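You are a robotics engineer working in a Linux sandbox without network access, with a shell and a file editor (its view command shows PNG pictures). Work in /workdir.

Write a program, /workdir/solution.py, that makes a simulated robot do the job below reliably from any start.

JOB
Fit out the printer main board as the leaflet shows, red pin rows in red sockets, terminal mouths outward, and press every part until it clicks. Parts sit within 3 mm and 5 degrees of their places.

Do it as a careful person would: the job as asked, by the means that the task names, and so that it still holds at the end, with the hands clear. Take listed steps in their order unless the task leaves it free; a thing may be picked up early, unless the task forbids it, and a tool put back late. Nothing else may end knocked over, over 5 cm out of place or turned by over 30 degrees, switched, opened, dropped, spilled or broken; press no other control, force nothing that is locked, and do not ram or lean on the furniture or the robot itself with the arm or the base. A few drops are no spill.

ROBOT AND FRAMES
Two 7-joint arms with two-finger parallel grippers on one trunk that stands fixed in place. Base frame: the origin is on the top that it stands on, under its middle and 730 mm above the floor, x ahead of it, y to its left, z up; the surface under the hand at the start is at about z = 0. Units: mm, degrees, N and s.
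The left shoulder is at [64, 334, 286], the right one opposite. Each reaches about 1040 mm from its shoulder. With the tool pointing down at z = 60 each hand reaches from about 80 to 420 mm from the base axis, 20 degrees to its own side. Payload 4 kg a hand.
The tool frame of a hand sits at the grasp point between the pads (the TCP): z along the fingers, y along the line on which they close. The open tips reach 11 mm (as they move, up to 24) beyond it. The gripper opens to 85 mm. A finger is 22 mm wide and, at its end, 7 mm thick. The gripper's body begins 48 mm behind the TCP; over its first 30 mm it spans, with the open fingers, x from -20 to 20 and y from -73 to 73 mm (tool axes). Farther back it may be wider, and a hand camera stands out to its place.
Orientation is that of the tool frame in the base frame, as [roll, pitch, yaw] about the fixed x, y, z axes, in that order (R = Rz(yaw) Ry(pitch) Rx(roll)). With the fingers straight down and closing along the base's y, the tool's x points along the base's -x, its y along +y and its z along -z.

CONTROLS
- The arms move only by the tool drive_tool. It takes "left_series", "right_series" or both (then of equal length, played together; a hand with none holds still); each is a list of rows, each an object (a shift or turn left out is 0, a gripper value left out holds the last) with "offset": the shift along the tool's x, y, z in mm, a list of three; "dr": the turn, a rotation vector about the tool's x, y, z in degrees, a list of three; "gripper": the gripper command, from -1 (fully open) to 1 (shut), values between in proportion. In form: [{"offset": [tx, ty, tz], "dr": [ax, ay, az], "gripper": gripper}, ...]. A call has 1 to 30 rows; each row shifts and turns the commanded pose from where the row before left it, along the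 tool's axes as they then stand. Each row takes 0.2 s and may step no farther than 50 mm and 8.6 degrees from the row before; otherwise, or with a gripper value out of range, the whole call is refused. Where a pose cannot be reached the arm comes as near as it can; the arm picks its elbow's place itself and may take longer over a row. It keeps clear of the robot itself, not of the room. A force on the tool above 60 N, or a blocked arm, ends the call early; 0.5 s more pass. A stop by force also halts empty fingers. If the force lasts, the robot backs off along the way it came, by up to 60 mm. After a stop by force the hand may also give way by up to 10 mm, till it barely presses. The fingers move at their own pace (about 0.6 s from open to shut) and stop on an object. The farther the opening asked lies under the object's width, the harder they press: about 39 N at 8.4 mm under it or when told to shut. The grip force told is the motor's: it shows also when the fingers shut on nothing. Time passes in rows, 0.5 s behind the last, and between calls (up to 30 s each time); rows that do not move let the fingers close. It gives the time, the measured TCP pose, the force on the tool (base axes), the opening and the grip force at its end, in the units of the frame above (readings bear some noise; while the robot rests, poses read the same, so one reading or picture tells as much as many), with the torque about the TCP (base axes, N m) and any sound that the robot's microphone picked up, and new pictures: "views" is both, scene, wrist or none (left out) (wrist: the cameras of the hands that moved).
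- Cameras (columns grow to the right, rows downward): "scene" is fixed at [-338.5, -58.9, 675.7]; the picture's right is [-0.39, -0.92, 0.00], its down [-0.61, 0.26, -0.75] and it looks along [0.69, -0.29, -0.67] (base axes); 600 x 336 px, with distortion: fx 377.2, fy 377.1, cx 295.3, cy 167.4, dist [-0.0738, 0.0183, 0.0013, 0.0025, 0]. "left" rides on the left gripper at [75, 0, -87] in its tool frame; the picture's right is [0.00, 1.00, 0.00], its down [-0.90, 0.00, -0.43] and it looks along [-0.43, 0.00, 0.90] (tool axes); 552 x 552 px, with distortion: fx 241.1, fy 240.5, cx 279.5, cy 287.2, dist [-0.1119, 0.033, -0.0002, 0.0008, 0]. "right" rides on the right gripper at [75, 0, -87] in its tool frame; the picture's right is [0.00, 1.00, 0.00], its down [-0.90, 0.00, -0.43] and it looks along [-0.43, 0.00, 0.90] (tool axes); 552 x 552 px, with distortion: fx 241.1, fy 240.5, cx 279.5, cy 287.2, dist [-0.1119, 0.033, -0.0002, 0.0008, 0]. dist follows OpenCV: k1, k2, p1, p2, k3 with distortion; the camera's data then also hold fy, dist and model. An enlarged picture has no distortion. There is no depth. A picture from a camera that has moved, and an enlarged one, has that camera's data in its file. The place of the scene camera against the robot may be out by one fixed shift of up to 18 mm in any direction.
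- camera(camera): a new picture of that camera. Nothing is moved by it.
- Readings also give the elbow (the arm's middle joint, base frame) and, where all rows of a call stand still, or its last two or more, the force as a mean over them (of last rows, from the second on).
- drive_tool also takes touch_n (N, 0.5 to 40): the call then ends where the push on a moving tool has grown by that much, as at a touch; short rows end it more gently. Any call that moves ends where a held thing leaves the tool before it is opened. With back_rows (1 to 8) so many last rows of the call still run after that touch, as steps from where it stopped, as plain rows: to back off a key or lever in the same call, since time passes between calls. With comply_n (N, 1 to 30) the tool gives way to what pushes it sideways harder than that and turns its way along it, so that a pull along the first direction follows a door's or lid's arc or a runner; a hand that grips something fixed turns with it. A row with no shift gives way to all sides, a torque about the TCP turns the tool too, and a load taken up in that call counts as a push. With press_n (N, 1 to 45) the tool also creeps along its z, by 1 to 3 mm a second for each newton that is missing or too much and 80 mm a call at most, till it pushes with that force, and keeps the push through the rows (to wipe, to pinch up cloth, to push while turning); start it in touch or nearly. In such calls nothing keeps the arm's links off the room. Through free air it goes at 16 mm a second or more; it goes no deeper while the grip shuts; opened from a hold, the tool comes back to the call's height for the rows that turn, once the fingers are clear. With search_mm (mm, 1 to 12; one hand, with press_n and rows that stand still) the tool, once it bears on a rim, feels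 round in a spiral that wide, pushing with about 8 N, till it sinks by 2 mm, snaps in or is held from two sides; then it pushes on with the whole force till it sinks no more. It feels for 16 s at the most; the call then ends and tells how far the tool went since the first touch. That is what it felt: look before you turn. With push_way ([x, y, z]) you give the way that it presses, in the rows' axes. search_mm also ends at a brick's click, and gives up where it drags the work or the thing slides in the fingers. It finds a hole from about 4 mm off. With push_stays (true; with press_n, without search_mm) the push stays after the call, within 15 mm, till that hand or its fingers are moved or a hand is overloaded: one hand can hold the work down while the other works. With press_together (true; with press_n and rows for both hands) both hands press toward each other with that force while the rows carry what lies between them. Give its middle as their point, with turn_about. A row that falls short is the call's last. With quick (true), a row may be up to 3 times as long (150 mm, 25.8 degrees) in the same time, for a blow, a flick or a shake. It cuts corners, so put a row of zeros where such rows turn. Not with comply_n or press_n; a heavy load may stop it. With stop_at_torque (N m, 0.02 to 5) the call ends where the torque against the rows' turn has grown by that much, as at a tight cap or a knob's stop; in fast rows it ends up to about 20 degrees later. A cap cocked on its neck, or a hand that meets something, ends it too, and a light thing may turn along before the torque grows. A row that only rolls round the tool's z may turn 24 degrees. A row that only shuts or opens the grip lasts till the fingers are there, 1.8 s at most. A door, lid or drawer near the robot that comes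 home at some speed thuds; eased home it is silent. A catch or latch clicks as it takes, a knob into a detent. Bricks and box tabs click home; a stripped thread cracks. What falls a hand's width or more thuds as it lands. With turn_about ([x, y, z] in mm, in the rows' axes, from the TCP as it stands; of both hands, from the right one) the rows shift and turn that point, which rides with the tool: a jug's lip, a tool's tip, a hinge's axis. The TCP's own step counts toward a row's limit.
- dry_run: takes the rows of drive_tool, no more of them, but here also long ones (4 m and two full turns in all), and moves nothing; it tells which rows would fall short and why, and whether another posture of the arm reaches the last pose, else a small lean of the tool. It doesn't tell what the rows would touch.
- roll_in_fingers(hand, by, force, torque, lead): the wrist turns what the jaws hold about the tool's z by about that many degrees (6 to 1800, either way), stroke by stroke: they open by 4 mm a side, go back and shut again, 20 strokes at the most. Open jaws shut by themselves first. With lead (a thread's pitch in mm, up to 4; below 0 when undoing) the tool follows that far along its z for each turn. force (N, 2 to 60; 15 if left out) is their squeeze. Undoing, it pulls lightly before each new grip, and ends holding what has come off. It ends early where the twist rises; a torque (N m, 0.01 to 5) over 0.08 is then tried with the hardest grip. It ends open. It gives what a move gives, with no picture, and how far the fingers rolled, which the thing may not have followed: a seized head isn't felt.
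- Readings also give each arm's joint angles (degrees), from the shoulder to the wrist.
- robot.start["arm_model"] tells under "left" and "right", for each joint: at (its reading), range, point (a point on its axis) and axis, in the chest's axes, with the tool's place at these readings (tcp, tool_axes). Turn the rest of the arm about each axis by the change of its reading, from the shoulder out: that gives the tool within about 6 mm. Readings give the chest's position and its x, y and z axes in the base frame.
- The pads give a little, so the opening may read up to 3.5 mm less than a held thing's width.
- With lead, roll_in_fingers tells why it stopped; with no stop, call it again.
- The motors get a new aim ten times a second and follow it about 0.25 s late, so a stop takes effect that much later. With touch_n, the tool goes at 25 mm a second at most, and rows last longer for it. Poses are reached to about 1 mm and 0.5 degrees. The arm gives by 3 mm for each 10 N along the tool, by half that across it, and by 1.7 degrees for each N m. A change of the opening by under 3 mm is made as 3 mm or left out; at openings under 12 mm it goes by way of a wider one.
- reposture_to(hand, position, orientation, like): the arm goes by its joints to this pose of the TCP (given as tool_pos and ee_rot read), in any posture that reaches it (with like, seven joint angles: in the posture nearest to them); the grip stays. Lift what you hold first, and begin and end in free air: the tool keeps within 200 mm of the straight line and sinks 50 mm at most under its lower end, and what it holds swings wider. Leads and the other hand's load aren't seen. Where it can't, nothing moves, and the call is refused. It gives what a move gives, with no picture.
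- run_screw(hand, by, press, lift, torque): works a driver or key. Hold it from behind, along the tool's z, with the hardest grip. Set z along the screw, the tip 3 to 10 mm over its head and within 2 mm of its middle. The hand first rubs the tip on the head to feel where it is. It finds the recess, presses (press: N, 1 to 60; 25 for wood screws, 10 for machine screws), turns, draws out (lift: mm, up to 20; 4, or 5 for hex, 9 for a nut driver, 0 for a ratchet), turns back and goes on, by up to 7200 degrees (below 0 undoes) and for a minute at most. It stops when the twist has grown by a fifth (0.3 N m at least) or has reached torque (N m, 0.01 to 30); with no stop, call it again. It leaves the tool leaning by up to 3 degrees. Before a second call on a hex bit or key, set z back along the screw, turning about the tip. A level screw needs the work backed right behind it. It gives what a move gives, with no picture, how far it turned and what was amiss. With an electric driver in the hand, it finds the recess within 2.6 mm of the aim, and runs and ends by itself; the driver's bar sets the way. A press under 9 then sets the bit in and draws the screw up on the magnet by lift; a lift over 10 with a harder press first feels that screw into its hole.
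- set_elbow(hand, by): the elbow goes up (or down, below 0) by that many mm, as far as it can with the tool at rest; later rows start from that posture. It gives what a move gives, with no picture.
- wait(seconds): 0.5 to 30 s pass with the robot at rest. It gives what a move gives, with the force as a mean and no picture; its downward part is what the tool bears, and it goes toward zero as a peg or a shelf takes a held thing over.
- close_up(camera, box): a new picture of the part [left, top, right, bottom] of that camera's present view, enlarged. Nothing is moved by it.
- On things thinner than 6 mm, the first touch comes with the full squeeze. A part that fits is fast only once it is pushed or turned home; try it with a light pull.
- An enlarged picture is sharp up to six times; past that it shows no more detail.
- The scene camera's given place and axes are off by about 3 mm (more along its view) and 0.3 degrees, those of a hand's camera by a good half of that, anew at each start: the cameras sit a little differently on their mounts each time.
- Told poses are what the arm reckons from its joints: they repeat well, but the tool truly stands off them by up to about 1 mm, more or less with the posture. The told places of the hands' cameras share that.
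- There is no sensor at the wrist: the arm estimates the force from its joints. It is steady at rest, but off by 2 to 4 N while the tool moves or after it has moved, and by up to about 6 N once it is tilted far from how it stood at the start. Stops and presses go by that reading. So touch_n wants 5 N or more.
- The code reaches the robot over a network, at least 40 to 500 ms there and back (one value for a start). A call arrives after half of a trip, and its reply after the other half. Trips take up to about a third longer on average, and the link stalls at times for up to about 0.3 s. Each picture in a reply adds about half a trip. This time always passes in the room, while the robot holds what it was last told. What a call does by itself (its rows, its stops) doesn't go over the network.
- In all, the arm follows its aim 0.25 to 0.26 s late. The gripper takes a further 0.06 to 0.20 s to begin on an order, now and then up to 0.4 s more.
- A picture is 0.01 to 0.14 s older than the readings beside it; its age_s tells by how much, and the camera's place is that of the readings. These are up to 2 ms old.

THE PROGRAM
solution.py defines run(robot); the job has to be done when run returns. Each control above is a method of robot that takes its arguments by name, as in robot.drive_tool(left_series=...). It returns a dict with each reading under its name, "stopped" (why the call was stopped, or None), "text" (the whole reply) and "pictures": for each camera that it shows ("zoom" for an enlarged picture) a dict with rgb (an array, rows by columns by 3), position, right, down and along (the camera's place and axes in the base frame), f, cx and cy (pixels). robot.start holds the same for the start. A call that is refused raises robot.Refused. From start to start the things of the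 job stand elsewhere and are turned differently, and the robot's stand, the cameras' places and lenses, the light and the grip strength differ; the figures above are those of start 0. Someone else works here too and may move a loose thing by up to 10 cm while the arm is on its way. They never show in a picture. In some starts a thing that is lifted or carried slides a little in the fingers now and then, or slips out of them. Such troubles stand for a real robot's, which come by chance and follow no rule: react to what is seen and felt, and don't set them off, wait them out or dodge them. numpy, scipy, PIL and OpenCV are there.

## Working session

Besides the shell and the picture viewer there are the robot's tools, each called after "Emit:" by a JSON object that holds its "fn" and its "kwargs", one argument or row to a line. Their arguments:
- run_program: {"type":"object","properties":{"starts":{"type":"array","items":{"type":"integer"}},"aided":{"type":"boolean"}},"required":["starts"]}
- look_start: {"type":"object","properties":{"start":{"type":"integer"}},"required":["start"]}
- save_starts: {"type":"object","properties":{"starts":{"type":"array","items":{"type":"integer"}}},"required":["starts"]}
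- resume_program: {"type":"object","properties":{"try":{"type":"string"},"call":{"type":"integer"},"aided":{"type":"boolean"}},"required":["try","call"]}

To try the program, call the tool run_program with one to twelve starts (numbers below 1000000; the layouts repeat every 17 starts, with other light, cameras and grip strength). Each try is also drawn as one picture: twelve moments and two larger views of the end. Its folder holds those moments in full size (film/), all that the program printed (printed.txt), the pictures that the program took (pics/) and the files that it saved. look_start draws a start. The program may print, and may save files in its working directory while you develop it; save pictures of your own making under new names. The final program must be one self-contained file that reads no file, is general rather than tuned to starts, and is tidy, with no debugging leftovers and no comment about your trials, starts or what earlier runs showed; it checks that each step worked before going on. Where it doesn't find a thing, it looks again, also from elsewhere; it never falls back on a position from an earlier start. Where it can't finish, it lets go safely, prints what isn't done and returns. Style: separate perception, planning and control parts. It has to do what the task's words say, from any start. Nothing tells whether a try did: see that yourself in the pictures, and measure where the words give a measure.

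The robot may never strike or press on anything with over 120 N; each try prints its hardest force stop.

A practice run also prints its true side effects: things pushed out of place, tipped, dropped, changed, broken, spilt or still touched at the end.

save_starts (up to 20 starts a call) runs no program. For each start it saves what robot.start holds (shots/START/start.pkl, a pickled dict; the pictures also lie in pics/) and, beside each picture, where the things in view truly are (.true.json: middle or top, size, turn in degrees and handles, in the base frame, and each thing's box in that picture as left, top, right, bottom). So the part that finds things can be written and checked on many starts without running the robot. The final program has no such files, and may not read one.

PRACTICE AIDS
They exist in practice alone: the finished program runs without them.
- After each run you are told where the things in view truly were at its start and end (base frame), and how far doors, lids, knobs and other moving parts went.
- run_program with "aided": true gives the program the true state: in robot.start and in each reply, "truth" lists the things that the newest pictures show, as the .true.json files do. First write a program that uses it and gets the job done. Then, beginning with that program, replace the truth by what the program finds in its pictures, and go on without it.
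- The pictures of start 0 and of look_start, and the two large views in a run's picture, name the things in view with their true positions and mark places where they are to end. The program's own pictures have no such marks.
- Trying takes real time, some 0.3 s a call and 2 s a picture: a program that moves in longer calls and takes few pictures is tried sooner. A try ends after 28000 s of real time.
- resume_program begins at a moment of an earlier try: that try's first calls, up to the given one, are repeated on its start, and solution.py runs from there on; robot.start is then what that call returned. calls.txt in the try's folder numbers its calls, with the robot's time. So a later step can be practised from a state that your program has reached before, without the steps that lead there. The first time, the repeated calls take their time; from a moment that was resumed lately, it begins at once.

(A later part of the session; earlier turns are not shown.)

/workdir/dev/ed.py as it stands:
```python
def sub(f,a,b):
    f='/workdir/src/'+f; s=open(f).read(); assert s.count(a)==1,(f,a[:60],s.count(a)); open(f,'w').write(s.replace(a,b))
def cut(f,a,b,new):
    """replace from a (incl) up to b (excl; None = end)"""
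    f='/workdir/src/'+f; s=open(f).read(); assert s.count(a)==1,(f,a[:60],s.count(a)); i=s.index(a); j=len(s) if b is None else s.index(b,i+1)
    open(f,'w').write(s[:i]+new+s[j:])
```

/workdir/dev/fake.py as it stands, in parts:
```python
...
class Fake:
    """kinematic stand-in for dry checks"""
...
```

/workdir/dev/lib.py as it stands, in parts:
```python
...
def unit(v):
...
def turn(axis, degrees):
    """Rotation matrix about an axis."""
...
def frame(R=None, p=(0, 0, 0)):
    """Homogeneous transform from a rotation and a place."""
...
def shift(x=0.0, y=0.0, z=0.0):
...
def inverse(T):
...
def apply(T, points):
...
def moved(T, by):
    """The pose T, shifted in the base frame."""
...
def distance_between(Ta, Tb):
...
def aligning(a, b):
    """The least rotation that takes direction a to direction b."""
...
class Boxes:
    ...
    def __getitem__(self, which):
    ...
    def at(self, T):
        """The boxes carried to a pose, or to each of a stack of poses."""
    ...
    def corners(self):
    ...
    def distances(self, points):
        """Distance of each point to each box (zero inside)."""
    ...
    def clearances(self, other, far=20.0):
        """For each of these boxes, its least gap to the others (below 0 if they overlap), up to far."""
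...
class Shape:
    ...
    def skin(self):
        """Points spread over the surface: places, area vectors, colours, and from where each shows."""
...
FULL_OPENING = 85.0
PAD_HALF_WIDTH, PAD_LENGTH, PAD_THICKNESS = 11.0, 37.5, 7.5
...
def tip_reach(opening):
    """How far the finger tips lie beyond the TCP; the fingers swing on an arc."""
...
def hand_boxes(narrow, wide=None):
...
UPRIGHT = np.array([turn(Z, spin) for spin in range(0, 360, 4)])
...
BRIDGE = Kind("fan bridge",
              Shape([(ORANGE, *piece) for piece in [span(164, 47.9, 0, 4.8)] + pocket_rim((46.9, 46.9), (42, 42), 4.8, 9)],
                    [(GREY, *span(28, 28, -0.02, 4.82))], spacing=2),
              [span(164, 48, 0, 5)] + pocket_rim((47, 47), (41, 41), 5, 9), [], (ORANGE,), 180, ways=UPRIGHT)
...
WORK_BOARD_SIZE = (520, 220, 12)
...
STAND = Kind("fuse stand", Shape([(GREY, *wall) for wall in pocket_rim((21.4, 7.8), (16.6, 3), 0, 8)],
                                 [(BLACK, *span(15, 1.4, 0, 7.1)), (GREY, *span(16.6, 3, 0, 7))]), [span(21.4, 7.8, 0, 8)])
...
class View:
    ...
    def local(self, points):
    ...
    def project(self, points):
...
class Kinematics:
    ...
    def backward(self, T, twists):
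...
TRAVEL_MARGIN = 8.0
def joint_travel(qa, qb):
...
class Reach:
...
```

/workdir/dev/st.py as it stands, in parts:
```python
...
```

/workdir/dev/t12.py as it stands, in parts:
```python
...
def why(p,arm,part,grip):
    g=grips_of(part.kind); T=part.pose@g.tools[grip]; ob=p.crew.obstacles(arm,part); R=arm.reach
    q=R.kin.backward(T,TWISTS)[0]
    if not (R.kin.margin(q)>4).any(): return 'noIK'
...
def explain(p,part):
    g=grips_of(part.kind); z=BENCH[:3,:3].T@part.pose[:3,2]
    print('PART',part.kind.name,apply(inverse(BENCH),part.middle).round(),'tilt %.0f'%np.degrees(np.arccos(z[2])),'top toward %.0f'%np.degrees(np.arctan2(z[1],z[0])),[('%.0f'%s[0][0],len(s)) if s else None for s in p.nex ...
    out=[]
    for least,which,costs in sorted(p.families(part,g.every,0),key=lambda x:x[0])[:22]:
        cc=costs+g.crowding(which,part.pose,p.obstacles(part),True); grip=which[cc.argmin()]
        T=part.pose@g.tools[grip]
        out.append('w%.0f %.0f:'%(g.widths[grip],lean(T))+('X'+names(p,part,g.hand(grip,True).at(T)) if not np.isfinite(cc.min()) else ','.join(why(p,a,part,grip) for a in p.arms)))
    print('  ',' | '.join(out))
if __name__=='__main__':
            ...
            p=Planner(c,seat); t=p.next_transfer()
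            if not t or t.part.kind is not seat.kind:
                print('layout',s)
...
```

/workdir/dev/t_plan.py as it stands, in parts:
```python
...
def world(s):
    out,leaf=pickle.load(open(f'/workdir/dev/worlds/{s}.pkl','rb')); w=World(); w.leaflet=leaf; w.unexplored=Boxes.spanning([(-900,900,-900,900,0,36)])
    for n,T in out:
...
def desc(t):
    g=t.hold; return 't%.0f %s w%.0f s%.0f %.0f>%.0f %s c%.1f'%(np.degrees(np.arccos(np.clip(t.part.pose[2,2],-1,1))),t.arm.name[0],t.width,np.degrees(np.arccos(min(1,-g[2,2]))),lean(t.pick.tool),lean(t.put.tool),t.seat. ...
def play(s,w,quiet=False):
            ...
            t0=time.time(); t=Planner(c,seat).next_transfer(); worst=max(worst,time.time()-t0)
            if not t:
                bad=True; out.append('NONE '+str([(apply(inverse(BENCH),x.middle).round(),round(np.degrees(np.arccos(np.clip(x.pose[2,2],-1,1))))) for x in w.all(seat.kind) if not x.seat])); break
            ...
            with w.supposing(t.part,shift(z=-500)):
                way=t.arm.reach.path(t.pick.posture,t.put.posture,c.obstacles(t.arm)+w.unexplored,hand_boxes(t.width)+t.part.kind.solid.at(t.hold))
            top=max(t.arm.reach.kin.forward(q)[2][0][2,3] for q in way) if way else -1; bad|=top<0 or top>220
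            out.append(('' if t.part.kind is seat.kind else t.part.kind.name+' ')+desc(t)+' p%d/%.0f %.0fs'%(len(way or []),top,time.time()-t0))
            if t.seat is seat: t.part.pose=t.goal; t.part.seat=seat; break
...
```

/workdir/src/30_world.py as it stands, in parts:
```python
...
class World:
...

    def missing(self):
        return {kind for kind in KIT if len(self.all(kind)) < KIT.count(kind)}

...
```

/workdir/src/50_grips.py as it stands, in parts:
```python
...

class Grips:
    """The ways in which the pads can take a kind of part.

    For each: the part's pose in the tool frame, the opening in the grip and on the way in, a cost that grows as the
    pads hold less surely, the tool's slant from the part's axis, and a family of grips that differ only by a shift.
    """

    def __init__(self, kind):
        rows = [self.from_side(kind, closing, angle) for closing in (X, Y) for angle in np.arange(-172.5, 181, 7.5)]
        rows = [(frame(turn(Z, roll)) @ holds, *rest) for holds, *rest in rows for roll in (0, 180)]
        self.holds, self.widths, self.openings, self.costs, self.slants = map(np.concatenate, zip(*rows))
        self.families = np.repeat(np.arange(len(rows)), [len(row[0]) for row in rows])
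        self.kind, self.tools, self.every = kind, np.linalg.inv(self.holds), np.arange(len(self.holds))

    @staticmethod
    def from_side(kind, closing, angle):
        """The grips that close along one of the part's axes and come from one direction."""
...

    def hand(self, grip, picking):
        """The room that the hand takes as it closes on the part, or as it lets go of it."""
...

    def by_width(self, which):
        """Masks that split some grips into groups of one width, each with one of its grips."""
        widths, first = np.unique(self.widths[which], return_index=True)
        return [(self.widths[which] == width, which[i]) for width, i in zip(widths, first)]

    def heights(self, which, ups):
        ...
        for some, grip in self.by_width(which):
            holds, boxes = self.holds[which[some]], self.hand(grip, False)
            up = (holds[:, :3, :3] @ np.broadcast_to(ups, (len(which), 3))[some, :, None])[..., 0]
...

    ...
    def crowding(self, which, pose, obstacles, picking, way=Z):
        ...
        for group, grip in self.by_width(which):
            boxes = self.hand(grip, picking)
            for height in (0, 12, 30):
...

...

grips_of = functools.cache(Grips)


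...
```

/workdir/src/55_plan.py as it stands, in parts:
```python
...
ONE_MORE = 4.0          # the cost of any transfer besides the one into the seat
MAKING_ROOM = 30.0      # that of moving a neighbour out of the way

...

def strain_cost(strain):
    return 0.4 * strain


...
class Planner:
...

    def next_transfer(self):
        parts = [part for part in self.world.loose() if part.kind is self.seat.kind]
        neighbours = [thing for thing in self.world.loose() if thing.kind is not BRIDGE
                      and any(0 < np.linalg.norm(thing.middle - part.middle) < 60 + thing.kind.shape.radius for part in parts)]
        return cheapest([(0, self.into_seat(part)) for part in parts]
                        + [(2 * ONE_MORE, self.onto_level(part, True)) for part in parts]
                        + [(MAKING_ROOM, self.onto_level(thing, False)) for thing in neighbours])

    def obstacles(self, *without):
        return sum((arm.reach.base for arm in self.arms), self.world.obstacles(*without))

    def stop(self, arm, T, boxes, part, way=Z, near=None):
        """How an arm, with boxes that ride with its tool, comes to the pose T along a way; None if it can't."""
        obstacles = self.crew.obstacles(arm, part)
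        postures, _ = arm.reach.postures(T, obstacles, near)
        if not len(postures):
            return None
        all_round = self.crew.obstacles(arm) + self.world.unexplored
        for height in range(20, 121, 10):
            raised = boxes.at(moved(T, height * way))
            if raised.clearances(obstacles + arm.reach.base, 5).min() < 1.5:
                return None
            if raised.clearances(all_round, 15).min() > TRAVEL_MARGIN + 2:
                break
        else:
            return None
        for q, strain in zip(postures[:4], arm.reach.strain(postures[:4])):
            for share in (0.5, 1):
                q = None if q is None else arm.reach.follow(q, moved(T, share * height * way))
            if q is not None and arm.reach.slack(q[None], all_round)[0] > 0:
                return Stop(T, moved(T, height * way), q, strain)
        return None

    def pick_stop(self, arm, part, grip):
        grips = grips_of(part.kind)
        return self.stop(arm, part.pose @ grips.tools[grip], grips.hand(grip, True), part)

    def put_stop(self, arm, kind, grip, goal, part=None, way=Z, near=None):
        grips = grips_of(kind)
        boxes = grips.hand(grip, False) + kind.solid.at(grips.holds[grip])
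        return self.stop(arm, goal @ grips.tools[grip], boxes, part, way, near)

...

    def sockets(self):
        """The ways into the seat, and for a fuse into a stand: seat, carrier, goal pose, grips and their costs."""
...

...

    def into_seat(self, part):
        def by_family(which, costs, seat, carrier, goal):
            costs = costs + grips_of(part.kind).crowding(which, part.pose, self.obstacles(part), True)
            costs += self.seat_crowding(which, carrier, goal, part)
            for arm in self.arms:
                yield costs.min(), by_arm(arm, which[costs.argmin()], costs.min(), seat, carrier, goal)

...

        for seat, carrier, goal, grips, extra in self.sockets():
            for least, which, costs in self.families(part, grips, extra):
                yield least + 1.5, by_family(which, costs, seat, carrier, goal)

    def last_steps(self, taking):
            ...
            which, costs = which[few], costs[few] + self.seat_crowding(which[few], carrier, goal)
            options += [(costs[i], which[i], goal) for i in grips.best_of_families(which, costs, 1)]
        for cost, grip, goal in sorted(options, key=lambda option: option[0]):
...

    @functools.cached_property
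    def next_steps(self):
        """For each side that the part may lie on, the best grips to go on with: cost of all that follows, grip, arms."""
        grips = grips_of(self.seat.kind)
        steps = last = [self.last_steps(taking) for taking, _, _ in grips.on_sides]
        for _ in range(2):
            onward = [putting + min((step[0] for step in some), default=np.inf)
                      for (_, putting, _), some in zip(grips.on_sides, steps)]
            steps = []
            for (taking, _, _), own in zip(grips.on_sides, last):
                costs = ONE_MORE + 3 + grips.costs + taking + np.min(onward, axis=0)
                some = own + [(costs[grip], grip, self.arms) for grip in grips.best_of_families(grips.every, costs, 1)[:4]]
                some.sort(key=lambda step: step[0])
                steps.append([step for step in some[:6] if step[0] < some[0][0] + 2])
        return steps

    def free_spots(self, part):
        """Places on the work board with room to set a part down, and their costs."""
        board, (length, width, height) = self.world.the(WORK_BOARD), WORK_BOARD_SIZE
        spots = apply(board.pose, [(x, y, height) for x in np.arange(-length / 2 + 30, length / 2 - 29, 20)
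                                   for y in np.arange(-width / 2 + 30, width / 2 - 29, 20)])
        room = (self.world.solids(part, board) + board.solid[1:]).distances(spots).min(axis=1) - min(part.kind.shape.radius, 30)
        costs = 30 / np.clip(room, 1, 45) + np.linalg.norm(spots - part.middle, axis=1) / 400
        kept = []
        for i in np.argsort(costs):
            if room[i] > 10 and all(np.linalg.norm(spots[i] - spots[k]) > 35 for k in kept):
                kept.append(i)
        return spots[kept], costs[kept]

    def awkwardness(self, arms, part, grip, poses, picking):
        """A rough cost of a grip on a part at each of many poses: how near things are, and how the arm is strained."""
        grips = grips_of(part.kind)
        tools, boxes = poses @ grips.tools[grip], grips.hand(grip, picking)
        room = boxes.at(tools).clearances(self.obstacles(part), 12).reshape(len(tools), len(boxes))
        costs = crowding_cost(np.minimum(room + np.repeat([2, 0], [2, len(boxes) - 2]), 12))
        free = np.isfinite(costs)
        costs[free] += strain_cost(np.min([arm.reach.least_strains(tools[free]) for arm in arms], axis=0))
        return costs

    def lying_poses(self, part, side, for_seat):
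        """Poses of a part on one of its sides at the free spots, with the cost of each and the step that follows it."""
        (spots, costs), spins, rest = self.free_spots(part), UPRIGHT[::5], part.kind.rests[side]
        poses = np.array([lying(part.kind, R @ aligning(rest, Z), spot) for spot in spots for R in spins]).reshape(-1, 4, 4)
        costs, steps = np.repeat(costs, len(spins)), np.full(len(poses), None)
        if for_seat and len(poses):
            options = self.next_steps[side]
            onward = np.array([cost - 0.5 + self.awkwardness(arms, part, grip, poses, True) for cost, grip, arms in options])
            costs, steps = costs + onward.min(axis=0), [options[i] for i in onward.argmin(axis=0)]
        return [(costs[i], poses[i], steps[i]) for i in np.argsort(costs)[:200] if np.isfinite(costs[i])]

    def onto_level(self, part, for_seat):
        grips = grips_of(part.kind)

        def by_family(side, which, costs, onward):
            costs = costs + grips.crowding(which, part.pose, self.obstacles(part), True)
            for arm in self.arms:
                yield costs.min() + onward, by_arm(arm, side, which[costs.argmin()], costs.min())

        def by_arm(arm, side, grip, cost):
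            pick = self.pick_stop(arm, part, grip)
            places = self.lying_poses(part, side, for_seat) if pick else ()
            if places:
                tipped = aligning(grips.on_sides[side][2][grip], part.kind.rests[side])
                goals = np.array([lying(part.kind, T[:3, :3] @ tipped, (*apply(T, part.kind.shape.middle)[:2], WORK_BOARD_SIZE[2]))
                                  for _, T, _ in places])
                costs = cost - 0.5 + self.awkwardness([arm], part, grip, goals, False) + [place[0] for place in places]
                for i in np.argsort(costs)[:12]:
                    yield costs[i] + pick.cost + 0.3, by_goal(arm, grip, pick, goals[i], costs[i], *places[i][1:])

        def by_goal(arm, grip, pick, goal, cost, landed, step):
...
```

```bash
cd /workdir && cat > /tmp/e6.py <<'EOF'
import sys; sys.path.insert(0,'/workdir/dev')
from ed import *
f='50_grips.py'
sub(f,'''class Grips:
    """The ways in which the pads can take a kind of part.

    For each: the part's pose in the tool frame, the opening in the grip and on the way in, a cost that grows as the
    pads hold less surely, the tool's slant from the part's axis, and a family of grips that differ only by a shift.
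    """

    def __init__(self, kind):
        rows = [self.from_side(kind, closing, angle) for closing in (X, Y) for angle in np.arange(-172.5, 181, 7.5)]
        rows = [(frame(turn(Z, roll)) @ holds, *rest) for holds, *rest in rows for roll in (0, 180)]
''','''class Grip:
    """A part's pose in the tool frame, with the opening in the grip and on the way in."""

    def __init__(self, hold, width, opening, square):
        self.hold, self.tool, self.width, self.opening = hold, inverse(hold), width, opening
        self.square = square        # whether the pads lie flat on two of the part's sides

    def hand(self, picking):
        """The room that the hand takes as it closes on the part, or as it lets go of it."""
        return hand_boxes(self.width, self.opening if picking else self.width + 2 * SIDE_GAP)


class Grips:
    """Many ways in which the pads can take a kind of part.

    Each has a cost that grows as the pads hold less surely, the tool's slant from the part's axis, and a family of
    grips that differ from it only by a shift.
    """

    def __init__(self, kind, rows, square):
        rows = [(frame(turn(Z, roll)) @ holds, *rest) for holds, *rest in rows for roll in (0, 180)]
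''')
s=open('/workdir/src/'+f).read()
i=s.index('    @staticmethod\n    def from_side'); j=s.index('    def hand(self, grip, picking)'); k=s.index('    def by_width')
body=s[i:j]
s=s[:i]+'''    def __getitem__(self, i):
        return Grip(self.holds[i], self.widths[i], self.openings[i], self.square)

'''+s[k:]
body=''.join(l[4:] if l.startswith('    ') else l for l in body.splitlines(True)[1:])
s=s.replace('grips_of = functools.cache(Grips)\n',body+'''
@functools.cache
def grips_of(kind):
    """The grips that lie flat on two sides of a kind of part."""
    return Grips(kind, [from_side(kind, closing, angle) for closing in (X, Y) for angle in np.arange(-172.5, 181, 7.5)], True)


def rough_grips(part, level):
    """Grips from all around on a part as it lies on a level, also over its edges, which do to get it out of a corner."""
    kind, up, rows = part.kind, part.pose[2, :3], []
    points, flat = kind.shape.skin[0], min(np.eye(3), key=lambda axis: abs(axis @ up))
    start = np.degrees(np.arctan2(*(part.pose[:3, :3] @ flat)[1::-1]))
    for yaw, tilt, lean in itertools.product(range(0, 180, 15), (0, -12, 12, -24, 24), range(-60, 61, 12)):
        R = turn(Z, start + yaw) @ turn(X, 180 + tilt) @ turn(Y, lean)
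        p = (apply(part.pose, points) - part.middle) @ R
        spread = np.abs(p[:, 1]).max() + SIDE_GAP + PAD_THICKNESS
        deepest = (part.middle[2] - level - 1 - spread * abs(R[2, 1]) - PAD_HALF_WIDTH * abs(R[2, 0])) / -R[2, 2]
        found = []
        for aside, less, gap in itertools.product((0, -6, 6), (0, 4), (SIDE_GAP, SIDE_GAP / 2)):
            tip = min(deepest + aside * R[2, 0] / -R[2, 2], p[:, 2].max(), p[:, 2].min() + 24) - less
            under = p[(np.abs(p[:, 0] - aside) < PAD_HALF_WIDTH - 1) & (p[:, 2] < tip - 0.7)]
            if len(under) < len(p) / 3:
                continue
            low, high = under[:, 1].min(), under[:, 1].max()
            line = under[under[:, 1] > high - 0.8].mean(axis=0) - under[under[:, 1] < low + 0.8].mean(axis=0)
            skew, middle = np.degrees(np.arccos(unit(line)[1])), (low + high) / 2
            width = 2 * np.ceil(np.abs(p[:, 1] - middle).max())
            tool = frame(R, part.middle + R @ (aside, middle, tip - tip_reach(width)))
            cost = (skew / 18) ** 2 + len(p) / len(under) + (tilt / 15) ** 2 + 3 / gap + (min(yaw % 90, -yaw % 90) / 25) ** 2
            if skew < 35 and width + 2 * gap < FULL_OPENING:
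                found.append((inverse(tool) @ part.pose, width, width + 2 * gap, cost, 90))
        if found:
            rows.append([np.array(column) for column in zip(*found)])
    return Grips(kind, rows, False) if rows else None
''')
s=s.replace("self.kind, self.tools, self.every = kind, np.linalg.inv(self.holds), np.arange(len(self.holds))","self.kind, self.square, self.tools, self.every = kind, square, np.linalg.inv(self.holds), np.arange(len(self.holds))")
s=s.replace('''        widths, first = np.unique(self.widths[which], return_index=True)
        return [(self.widths[which] == width, which[i]) for width, i in zip(widths, first)]''','''        sizes = self.widths[which] + 1j * self.openings[which]
        return [(sizes == size, self[which[i]]) for size, i in zip(*np.unique(sizes, return_index=True))]''')
s=s.replace('self.hand(grip, False)','grip.hand(False)').replace('self.hand(grip, picking)','grip.hand(picking)').replace('grips.hand(grip, False)','grip.hand(False)')
open('/workdir/src/'+f,'w').write(s)

f='55_plan.py'
cut(f,'MAKING_ROOM =','def strain_cost','''LAST_RESORT = 30.0      # that of a rough grip, or of moving a neighbour out of the way


class Stop:
    """A tool pose at which a part is taken or left, and the pose and posture above it that it is reached from."""

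    def __init__(self, tool, hover, posture, strain):
        self.tool, self.hover, self.posture, self.cost = tool, hover, posture, strain_cost(strain)


class Transfer:
    """One arm takes a part in one grip and leaves it at a goal pose: on a level, or in a carrier's seat."""

    def __init__(self, arm, part, grip, pick, put, goal, cost, seat=None, carrier=None):
        self.arm, self.part, self.grip, self.pick, self.put, self.goal = arm, part, grip, pick, put, goal
        self.seat, self.carrier = seat, carrier
        self.cost = cost + pick.cost + put.cost + joint_travel(pick.posture, put.posture) / 2


''')
cut(f,'    def next_transfer(self):','    def sockets(self):','''    def next_transfer(self):
        parts = [part for part in self.world.loose() if part.kind is self.seat.kind]
        neighbours = [thing for thing in self.world.loose() if thing.kind is not BRIDGE
                      and any(0 < np.linalg.norm(thing.middle - part.middle) < 45 + thing.kind.shape.radius for part in parts)]
        return cheapest([(0, self.into_seat(part)) for part in parts]
                        + [(2 * ONE_MORE, self.onto_level(part)) for part in parts]
                        + [(LAST_RESORT, self.into_the_open(part, LAST_RESORT)) for part in parts]
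                        + [(LAST_RESORT + 8, self.into_the_open(thing, LAST_RESORT + 8)) for thing in neighbours])

    def obstacles(self, *without):
        return sum((arm.reach.base for arm in self.arms), self.world.obstacles(*without))

    def stop(self, arm, T, boxes, part, ways, near=None):
        """How an arm, with boxes that ride with its tool, comes to the pose T along one of some ways; None if it can't."""
        obstacles, all_round = self.crew.obstacles(arm, part), self.crew.obstacles(arm) + self.world.unexplored
        postures = arm.reach.postures(T, obstacles, near)[0][:4]
        for way in ways if len(postures) else ():
            heights = np.arange(20, 141, 10)
            raised = boxes.at([moved(T, height * way) for height in heights])
            passes, stays = (raised.clearances(others + arm.reach.base, 15).reshape(len(heights), -1).min(axis=1) > room
                             for others, room in ((obstacles, 1.5), (all_round, TRAVEL_MARGIN + 2)))
            for height in heights[np.logical_and.accumulate(passes) & stays][:1]:
                for q, strain in zip(postures, arm.reach.strain(postures)):
                    for share in (0.5, 1):
                        q = None if q is None else arm.reach.follow(q, moved(T, share * height * way))
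                    if q is not None and arm.reach.slack(q[None], all_round)[0] > 0:
                        return Stop(T, moved(T, height * way), q, strain)
        return None

    def pick_stop(self, arm, part, grip):
        T = part.pose @ grip.tool
        in_stand = self.world.stand_of(part)
        return self.stop(arm, T, grip.hand(True), part, [part.pose[:3, 2]] if in_stand else ways_out(T))

    def put_stop(self, arm, kind, grip, goal, part=None, way=None, near=None):
        T = goal @ grip.tool
        return self.stop(arm, T, grip.hand(False) + kind.solid.at(grip.hold), part, ways_out(T) if way is None else [way], near)

    def families(self, part, grips, which, extra):
        """Some grips on a part by families: the least cost in each, its most promising grips and their costs so far."""
        up = part.pose[2, :3]
        room = grips.heights(which, up) + part.pose[2, 3]
        room[:, :2] -= self.world.level_under(part.solid.corners()).min()
        costs = grips.costs[which] + extra + lean_cost(-grips.tools[which, :3, 2] @ up)
        for failure in self.failures:
            if failure.part.kind is part.kind:
                costs += ONE_MORE * (np.sum(grips.holds[which, :3, :3] * failure.grip.hold[:3, :3], axis=(1, 2)) > 2.95)
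        over_bench = costs + crowding_cost(np.minimum(room, 6))
        room[:, 2:] -= WORK_BOARD_SIZE[2]
        over_board = costs + crowding_cost(np.minimum(room, 6))
        few = np.union1d(grips.best_of_families(which, over_bench, 30), grips.best_of_families(which, over_board, 40))
        for family in np.unique(grips.families[which[few]]):
            some = few[grips.families[which[few]] == family]
            yield over_bench[some].min(), which[some], costs[some]

''')
sub(f,'by_arm(arm, which[costs.argmin()], costs.min(), seat, carrier, goal)','by_arm(arm, grips[which[costs.argmin()]], costs.min(), seat, carrier, goal)')
sub(f,'''    def into_seat(self, part):
        def by_family(which, costs, seat, carrier, goal):
            costs = costs + grips_of(part.kind).crowding(''','''    def into_seat(self, part):
        grips = grips_of(part.kind)

        def by_family(which, costs, seat, carrier, goal):
            costs = costs + grips.crowding(''')
sub(f,'''        for seat, carrier, goal, grips, extra in self.sockets():
            for least, which, costs in self.families(part, grips, extra):''','''        for seat, carrier, goal, allowed, extra in self.sockets():
            for least, which, costs in self.families(part, grips, allowed, extra):''')
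sub(f,'options += [(costs[i], which[i], goal)','options += [(costs[i], grips[which[i]], goal)')
sub(f,'[(costs[grip], grip, self.arms) for grip in grips.best_of_families','[(costs[i], grips[i], self.arms) for i in grips.best_of_families')
cut(f,'    def awkwardness(',None,'''    def awkwardness(self, arms, part, grip, poses, picking):
        """A rough cost of a grip on a part at each of many poses: how near things are, and how the arm is strained."""
        tools, boxes = poses @ grip.tool, grip.hand(picking)
        room = boxes.at(tools).clearances(self.obstacles(part), 12).reshape(len(tools), len(boxes))
        costs = crowding_cost(np.minimum(room + np.repeat([2, 0], [2, len(boxes) - 2]), 12))
        free = np.isfinite(costs)
        costs[free] += strain_cost(np.min([arm.reach.least_strains(tools[free]) for arm in arms], axis=0))
        return costs

    def spread_out(self, part, R):
        """Poses of a part at the free spots, turned by R and then every way about the vertical, and their costs."""
        (spots, costs), spins = self.free_spots(part), UPRIGHT[::5]
        poses = np.array([lying(part.kind, spin @ R, spot) for spot in spots for spin in spins]).reshape(-1, 4, 4)
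        return poses, np.repeat(costs, len(spins))

    def lying_poses(self, part, side):
        """The best poses of a part on one of its sides to go on from: cost, pose and the step that follows."""
        (poses, costs), steps = self.spread_out(part, aligning(part.kind.rests[side], Z)), self.next_steps[side]
        onward = np.array([costs + cost - 0.5 + self.awkwardness(arms, part, grip, poses, True) for cost, grip, arms in steps])
        costs, which = onward.min(axis=0), onward.argmin(axis=0)
        return [(costs[i], poses[i], steps[which[i]]) for i in np.argsort(costs)[:200] if np.isfinite(costs[i])]

    def onto_level(self, part):
        """Ways to set a part down on a side and at a place from which its seat is nearer."""
        grips = grips_of(part.kind)

        def by_family(side, which, costs, onward):
            costs = costs + grips.crowding(which, part.pose, self.obstacles(part), True)
            best = which[costs.argmin()]
            for arm in self.arms:
                yield costs.min() + onward, by_arm(arm, side, grips[best], grips.on_sides[side][2][best], costs.min())

        def by_arm(arm, side, grip, up, cost):
            pick = self.pick_stop(arm, part, grip)
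            places = self.lying_poses(part, side) if pick else ()
            if places:
                tipped, height = aligning(up, part.kind.rests[side]), WORK_BOARD_SIZE[2]
                goals = np.array([lying(part.kind, T[:3, :3] @ tipped, (*apply(T, part.kind.shape.middle)[:2], height))
                                  for _, T, _ in places])
                costs = cost - 0.5 + self.awkwardness([arm], part, grip, goals, False) + [place[0] for place in places]
                for i in np.argsort(costs)[:12]:
                    yield costs[i] + pick.cost + 0.3, by_goal(arm, grip, pick, goals[i], costs[i], *places[i][1:])

        def by_goal(arm, grip, pick, goal, cost, landed, step):
            put = self.put_stop(arm, part.kind, grip, goal, part, near=pick.posture)
            with self.world.supposing(part, landed):
                leads_on = put and any(self.pick_stop(next_arm, part, step[1]) for next_arm in step[2])
            if leads_on:
                transfer = Transfer(arm, part, grip, pick, put, goal, cost - put.cost)
                yield transfer.cost, transfer

        for side, ((_, putting, _), steps) in enumerate(zip(grips.on_sides, self.next_steps)):
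            for least, which, costs in self.families(part, grips, grips.every, putting + ONE_MORE) if steps else ():
                yield least + steps[0][0] + 1.5, by_family(side, which, costs, steps[0][0] + 1.5)

    def into_the_open(self, part, extra):
        """Ways to take a part in any grip and leave it, no matter how it falls, at a free spot somewhere else."""
        grips = rough_grips(part, self.world.level_under(part.solid.corners()).min())

        def by_family(which, costs):
            costs = costs + grips.crowding(which, part.pose, self.obstacles(part), True, -part.pose[:3, :3] @ grips.holds[which[0], 2, :3])
            for arm in self.arms:
                yield costs.min() + 2, by_arm(arm, grips[which[costs.argmin()]], costs.min())

        def by_arm(arm, grip, cost):
            pick = self.pick_stop(arm, part, grip)
            if pick:
                goals, costs = self.spread_out(part, part.pose[:3, :3])
                lowest = (grip.hand(False).at(grip.tool).corners() @ part.pose[2, :3]).min() + goals[:, 2, 3]
                goals[:, 2, 3] += np.maximum(WORK_BOARD_SIZE[2] + 2 - lowest, 0)
                costs = cost + costs + self.awkwardness([arm], part, grip, goals, False)
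                costs[np.linalg.norm(goals[:, :3, 3] - part.pose[:3, 3], axis=1) < 70] = np.inf
                for i in np.argsort(costs)[:12]:
                    yield costs[i] + pick.cost, by_goal(arm, grip, pick, goals[i], costs[i])

        def by_goal(arm, grip, pick, goal, cost):
            put = self.put_stop(arm, part.kind, grip, goal, part, near=pick.posture)
            if put:
                transfer = Transfer(arm, part, grip, pick, put, goal, cost - put.cost)
                yield transfer.cost, transfer

        for least, which, costs in self.families(part, grips, grips.every, extra) if grips else ():
            yield least + 2, by_family(which, costs)


def ways_out(T):
    """The ways in which a hand at the pose T can leave a part that lies between its pads: upward, or backward."""
    upward = unit(Z - T[2, 1] * T[:3, 1])
    return upward, unit(upward - T[:3, 2]), -T[:3, 2]


def lying(kind, R, spot):
    """The pose of a part, turned by R, whose middle is above a spot and whose lowest corner is level with it."""
    middle, lowest = R @ kind.shape.middle, (kind.solid.corners() @ R[2]).min()
    return frame(R, np.subtract(spot, (middle[0], middle[1], lowest)))
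''')
sub('30_world.py','''    def missing(self):''','''    def stand_of(self, part):
        """The stand that a part stands in, if any."""
        return next((stand for stand in self.all(STAND) if distance_between(stand.pose, part.pose) < 4 and part.pose[2, 2] > 0.9), None)

    def missing(self):''')
EOF
python3 /tmp/e6.py && python3 dev/build.py && cd dev && sed -i 's/g=t.hold;/g=t.grip.hold;/; s/t.arm.name\[0\],t.width/t.arm.name[0]+("" if t.grip.square else " ROUGH tl%.0f"%np.degrees(np.arcsin(t.pick.tool[2,1]))),t.grip.width/; s/hand_boxes(t.width)+t.part.kind.solid.at(t.hold)/hand_boxes(t.grip.width)+t.part.kind.solid.at(t.grip.hold)/; s/bad|=top<0 or top>220/bad|=top<0 or top>220 or not t.grip.square/' t_plan.py t8.py && export OMP_NUM_THREADS=1 && (timeout 570 python3 t_plan.py q 0 1 2 3 4 5 6 7 8 > a.txt 2>&1 & timeout 570 python3 t_plan.py q 9 10 11 12 13 14 15 16 > b.txt 2>&1; wait; cat a.txt b.txt)
```

```text
0 steppe t104 l w20 s105 -1>-1 [229  75] c23.1 p1/84 1s | t104 r w13 s45 59>-45 [220  81] c12.7 p0/-1 4s | t0 l w13 s0 -0>0 board c2.8 p2/120 0s
0 steppe t180 l w15 s135 45>-28 [186  30] c25.8 p0/-1 5s | t107 l w15 s68 -40>62 [220  22] c13.7 p3/120 1s | t0 l w13 s0 -0>0 board c2.8 p3/120 0s
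0 yellow t87 l w19 s82 4>-2 [228  77] c29.8 p1/79 2s | t87 r w19 s23 64>-23 stand c19.9 p0/-1 4s | t0 l w5 s8 8>7 board c3.7 p3/120 0s
0 transfers 21 time 30 worst 3
1 steppe t104 l w13 s82 -22>70 [159 -21] c22.2 p0/-1 5s | t0 l w13 s0 0>0 board c2.6 p3/126 0s
1 transfers 25 time 22 worst 2
2 yellow orange terminal t90 l ROUGH tl0 w22 s90 -12>-12 [513 -28] c43.2 p1/80 1s | NONE [(array([ 458., -134.,    2.]), 87)]
2 transfers 23 time 22 worst 5
3 steppe t102 l ROUGH tl0 w28 s99 12>12 [152  78] c35.7 p2/90 1s | t107 l w15 s112 5>5 [153  -5] c22.5 p1/81 1s | t107 l w15 s60 -47>54 [143  22] c14.1 p2/90 1s | t0 l w13 s0 -0>0 board c2.6 p2/120 0s
3 transfers 26 time 20 worst 2
4 steppe t111 l w20 s135 42>31 [520 -35] c25.7 p0/-1 4s | t104 r w13 s45 59>-45 [489 -40] c13.4 p2/90 1s | t0 l w13 s8 8>8 board c3.6 p2/93 0s
4 steppe t104 l ROUGH tl-0 w30 s107 12>12 [102  92] c36.3 p1/80 1s | t104 l w13 s45 59>-45 [151  86] c14.1 p4/193 1s | t0 l w13 s0 -0>0 board c2.9 p2/120 0s
4 red fu t87 r ROUGH tl0 w20 s87 0>0 [546   8] c35.7 p1/78 1s | t87 r w19 s30 57>-30 board c11.7 p3/146 0s
4 transfers 25 time 22 worst 2
5 steppe t104 l w20 s105 1>1 [229  89] c22.9 p1/80 2s | t104 l w20 s68 -37>62 [122  41] c15.0 p4/342 3s | t0 l w13 s0 -0>-0 board c2.5 p3/120 0s
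5 steppe t107 l ROUGH tl-0 w28 s104 36>36 [113  27] c35.4 p1/142 2s | t107 l w15 s98 -10>-10 [152  15] c22.1 p1/82 1s | t107 l w15 s60 -47>54 [161  20] c13.5 p4/198 2s | t0 l w13 s0 -0>0 board c2.6 p2/120 0s
5 transfers 25 time 22 worst 2
6 transfers 21 time 10 worst 2
7 transfers 22 time 17 worst 2
8 transfers 25 time 18 worst 2
9 steppe NONE [(array([103., 137.,   7.]), 104)]
9 transfers 23 time 27 worst 3
10 transfers 26 time 18 worst 2
11 yellow green terminal t90 l ROUGH tl0 w24 s102 -12>-12 [479 -29] c43.8 p1/80 1s | NONE [(array([ 416., -124.,    2.]), 87)]
11 transfers 22 time 17 worst 2
12 steppe t104 l ROUGH tl-0 w24 s104 0>0 [232  74] c35.4 p1/78 1s | t104 r w20 s53 52>-41 [243  81] c14.5 p1/80 1s | t0 l w13 s0 0>-0 board c2.6 p2/120 0s
12 transfers 24 time 18 worst 2
13 orange t90 l ROUGH tl0 w26 s68 48>48 [366 -43] c38.0 p1/78 1s | t90 l w14 s45 45>-45 [401  86] c10.9 p3/120 1s | t0 r w13 s8 8>10 board c3.6 p2/120 0s
13 transfers 24 time 20 worst 2
14 steppe t68 l ROUGH tl-0 w26 s68 -0>-0 [167 126] c36.0 p1/78 1s | t104 l w20 s53 52>-47 [175  79] c12.5 p4/135 1s | t0 l w13 s0 0>-0 board c2.7 p2/120 0s
14 yellow t87 r w19 s45 42>-45 stand c23.6 p4/108 0s | t0 r w5 s0 -0>0 board c3.7 p2/120 0s
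14 transfers 22 time 17 worst 3
15 steppe t104 l w20 s60 -44>54 [200  19] c13.8 p0/-1 4s | t0 l w13 s0 0>-0 board c2.7 p3/120 0s
15 red fu NONE [(array([444., 124.,   2.]), 87)]
15 transfers 21 time 19 worst 2
16 transfers 27 time 27 worst 2
```

```bash
cd /workdir/dev && python3 - <<'EOF'
s=open('t12.py').read()
s=s.replace("g=grips_of(part.kind); T=part.pose@g.tools[grip]; ob","T=part.pose@grip.tool; ob")
s=s.replace("g=grips_of(part.kind); z=BENCH","g=rough_grips(part,p.world.level_under(part.solid.corners()).min()); z=BENCH")
s=s.replace("p.families(part,g.every,0),key=lambda x:x[0])[:22]","p.families(part,g,g.every,0),key=lambda x:x[0])[:400]")
s=s.replace("True); grip=which[cc.argmin()]","True,-part.pose[:3, :3] @ g.holds[which[0], 2, :3]); grip=g[which[cc.argmin()]]").replace("T=part.pose@g.tools[grip]\n","T=part.pose@grip.tool\n").replace("g.hand(grip,True)","grip.hand(True)")
s=s.replace("out.append('w%.0f %.0f:'%(g.widths[grip],lean(T))+(","out.append((")
s=s.replace("print('  ',' | '.join(out))","print('  ',collections.Counter(out).most_common(25), apply(inverse(p.world.the(WORK_BOARD).pose),part.middle), 'leaf',p.world.leaflet.distances(part.middle).min())")
s=s.replace("if not t or t.part.kind is not seat.kind:","if not t:")
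open('t12.py','w').write(s)
EOF
export OMP_NUM_THREADS=1; python3 t12.py 2 9 > a.txt 2>&1 & python3 t12.py 11 15 2>&1 | grep -v "^layout" ; wait; grep -v ^layout a.txt
```

```text
PART yellow fuse [ 416. -124.    2.] tilt 87 top toward 157 [('21', 3), ('21', 3)]
   [('Xwork', 13), ('Xwork+right', 6), ('strain,noIK', 6), ('slack-36/43,noIK', 1)] [  65.08 -125.1     2.17] leaf 268.9870705942506
PART red fuse [444. 124.   2.] tilt 87 top toward 155 [('12', 4), ('12', 4)]
   [('Xwork+leaf', 24)] [ 93.1  123.88   2.17] leaf 7.471537907829337
PART yellow fuse [ 458. -134.    2.] tilt 87 top toward -7 [('21', 3), ('21', 3)]
   [('Xwork', 12), ('noIK,noIK', 12)] [ 108.01 -133.61    2.17] leaf 279.4763220745293
PART stepper driver [103. 137.   7.] tilt 104 top toward -127 [('2', 6), ('16', 4), ('14', 4), ('15', 4), ('15', 4), ('24', 4)]
   [('Xleaf', 144), ('Xwork+leaf+trunk', 90), ('Xleaf+trunk', 88), ('Xwork+leaf', 78)] [-246.72  137.22    7.14] leaf 5.758112351712313
```

```bash
cd /workdir/dev && cat > t13.py <<'EOF'
from t_plan import *
ims=[]
def draw(v,boxes,zoom):
    im=cv2.resize(v.rgb[:,:,::-1].copy(),None,fx=zoom,fy=zoom,interpolation=cv2.INTER_CUBIC)
    for i in range(len(boxes)):
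        c=boxes[[i]].corners()
        for a in range(8):
            for b in (1,2,4):
                if not a&b:
                    P=c[a]+np.linspace(0,1,30)[:,None]*(c[a|b]-c[a]); P=P[v.local(P)[:,2]>20]
                    if len(P)>1: cv2.polylines(im,[np.round(v.project(P)*zoom).astype(np.int32)],False,(255,0,255),1)
    return im
D,tr=data(15); w=world(15)
k=[t for t in D if isinstance(t,tuple) and t[0]=='board fuse' and t[1][2]<5][0]
ims+=[draw(v,w.leaflet[:1],1) for v in D[k][:2]]+[draw(D['leaf'][0],w.leaflet[:1],1)]
st,w=state(9); part=[x for x in w.all(DRIVER) if abs(apply(inverse(BENCH),x.middle)[0]-103)<3][0]
ims+=[draw(v,w.leaflet[:1],1) for v in part.views[:2]]
ims.append(cv2.imread('/workdir/shots/9/pics/000_scene.png')[150:336,80:266])
ims=[cv2.resize(i,(500,500),interpolation=cv2.INTER_CUBIC) for i in ims]
cv2.imwrite('o.png',np.vstack([np.hstack(ims[:3]),np.hstack(ims[3:])]))
for s in range(17):
    w=world(s); T=frame(w.leaflet.rotation[1],w.leaflet.middle[1])@shift(0,-165,-110); T=inverse(BENCH)@T
    tr=[t for t in Fake(s).start['truth'] if 'leaflet' in t['name']][0]
    print(s,T[:2,3].round(),'%.1f'%eul(T)[2],apply(inverse(BENCH),tr['centre']).round(),tr['size'],tr.get('turn'),tr.get('tilt'), apply(inverse(BENCH@T),tr['centre']))
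EOF
python3 t13.py
```

```text
0 [390. 167.] -5.2 [398. 267. 133.] [420.0, 193.0, 265.0] None 0 [ -0.99  99.82 133.  ]
1 [324. 162.] -3.8 [331. 263. 133.] [420.0, 193.0, 265.0] None 0 [  0.16 101.61 133.  ]
2 [362. 154.] -0.5 [365. 253. 133.] [420.0, 193.0, 265.0] None 0 [  2.    99.01 133.  ]
3 [432. 140.] 7.7 [427. 233. 133.] [420.0, 193.0, 265.0] None 0 [  8.19  93.08 133.  ]
4 [368. 155.] 0.5 [363. 255. 133.] [420.0, 193.0, 265.0] None 0 [ -3.68  99.7  133.  ]
5 [362. 153.] 2.5 [355. 253. 133.] [420.0, 193.0, 265.0] None 0 [ -2.68 100.14 133.  ]
6 [366. 155.] -4.0 [371. 259. 133.] [420.0, 193.0, 265.0] None 0 [ -2.76 103.88 133.  ]
7 [362. 171.] 7.7 [345. 270. 133.] [420.0, 193.0, 265.0] None 0 [ -3.52 100.94 133.  ]
8 [426. 151.] 1.7 [420. 255. 133.] [420.0, 193.0, 265.0] None 0 [ -2.8  103.29 133.  ]
9 [293. 166.] 6.7 [284. 268. 133.] [420.0, 193.0, 265.0] None 0 [  3.03 102.69 133.  ]
10 [342. 165.] 2.3 [337. 264. 133.] [420.0, 193.0, 265.0] None 0 [ -1.52 100.09 133.  ]
11 [398. 153.] -1.0 [395. 252. 133.] [420.0, 193.0, 265.0] None 0 [ -5.16  98.97 133.  ]
12 [396. 169.] 2.5 [388. 268. 133.] [420.0, 193.0, 265.0] None 0 [ -3.44  99.54 133.  ]
13 [356. 143.] 0.0 [356. 240. 133.] [420.0, 193.0, 265.0] None 0 [  0.38  97.42 133.  ]
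14 [416. 179.] 0.5 [410. 283. 133.] [420.0, 193.0, 265.0] None 0 [ -4.97 103.58 133.  ]
15 [488. 135.] -0.2 [486. 235. 133.] [420.0, 193.0, 265.0] None 0 [ -2.66 100.93 133.  ]
16 [384. 146.] 0.8 [380. 246. 133.] [420.0, 193.0, 265.0] None 0 [ -2.27 100.06 133.  ]
```

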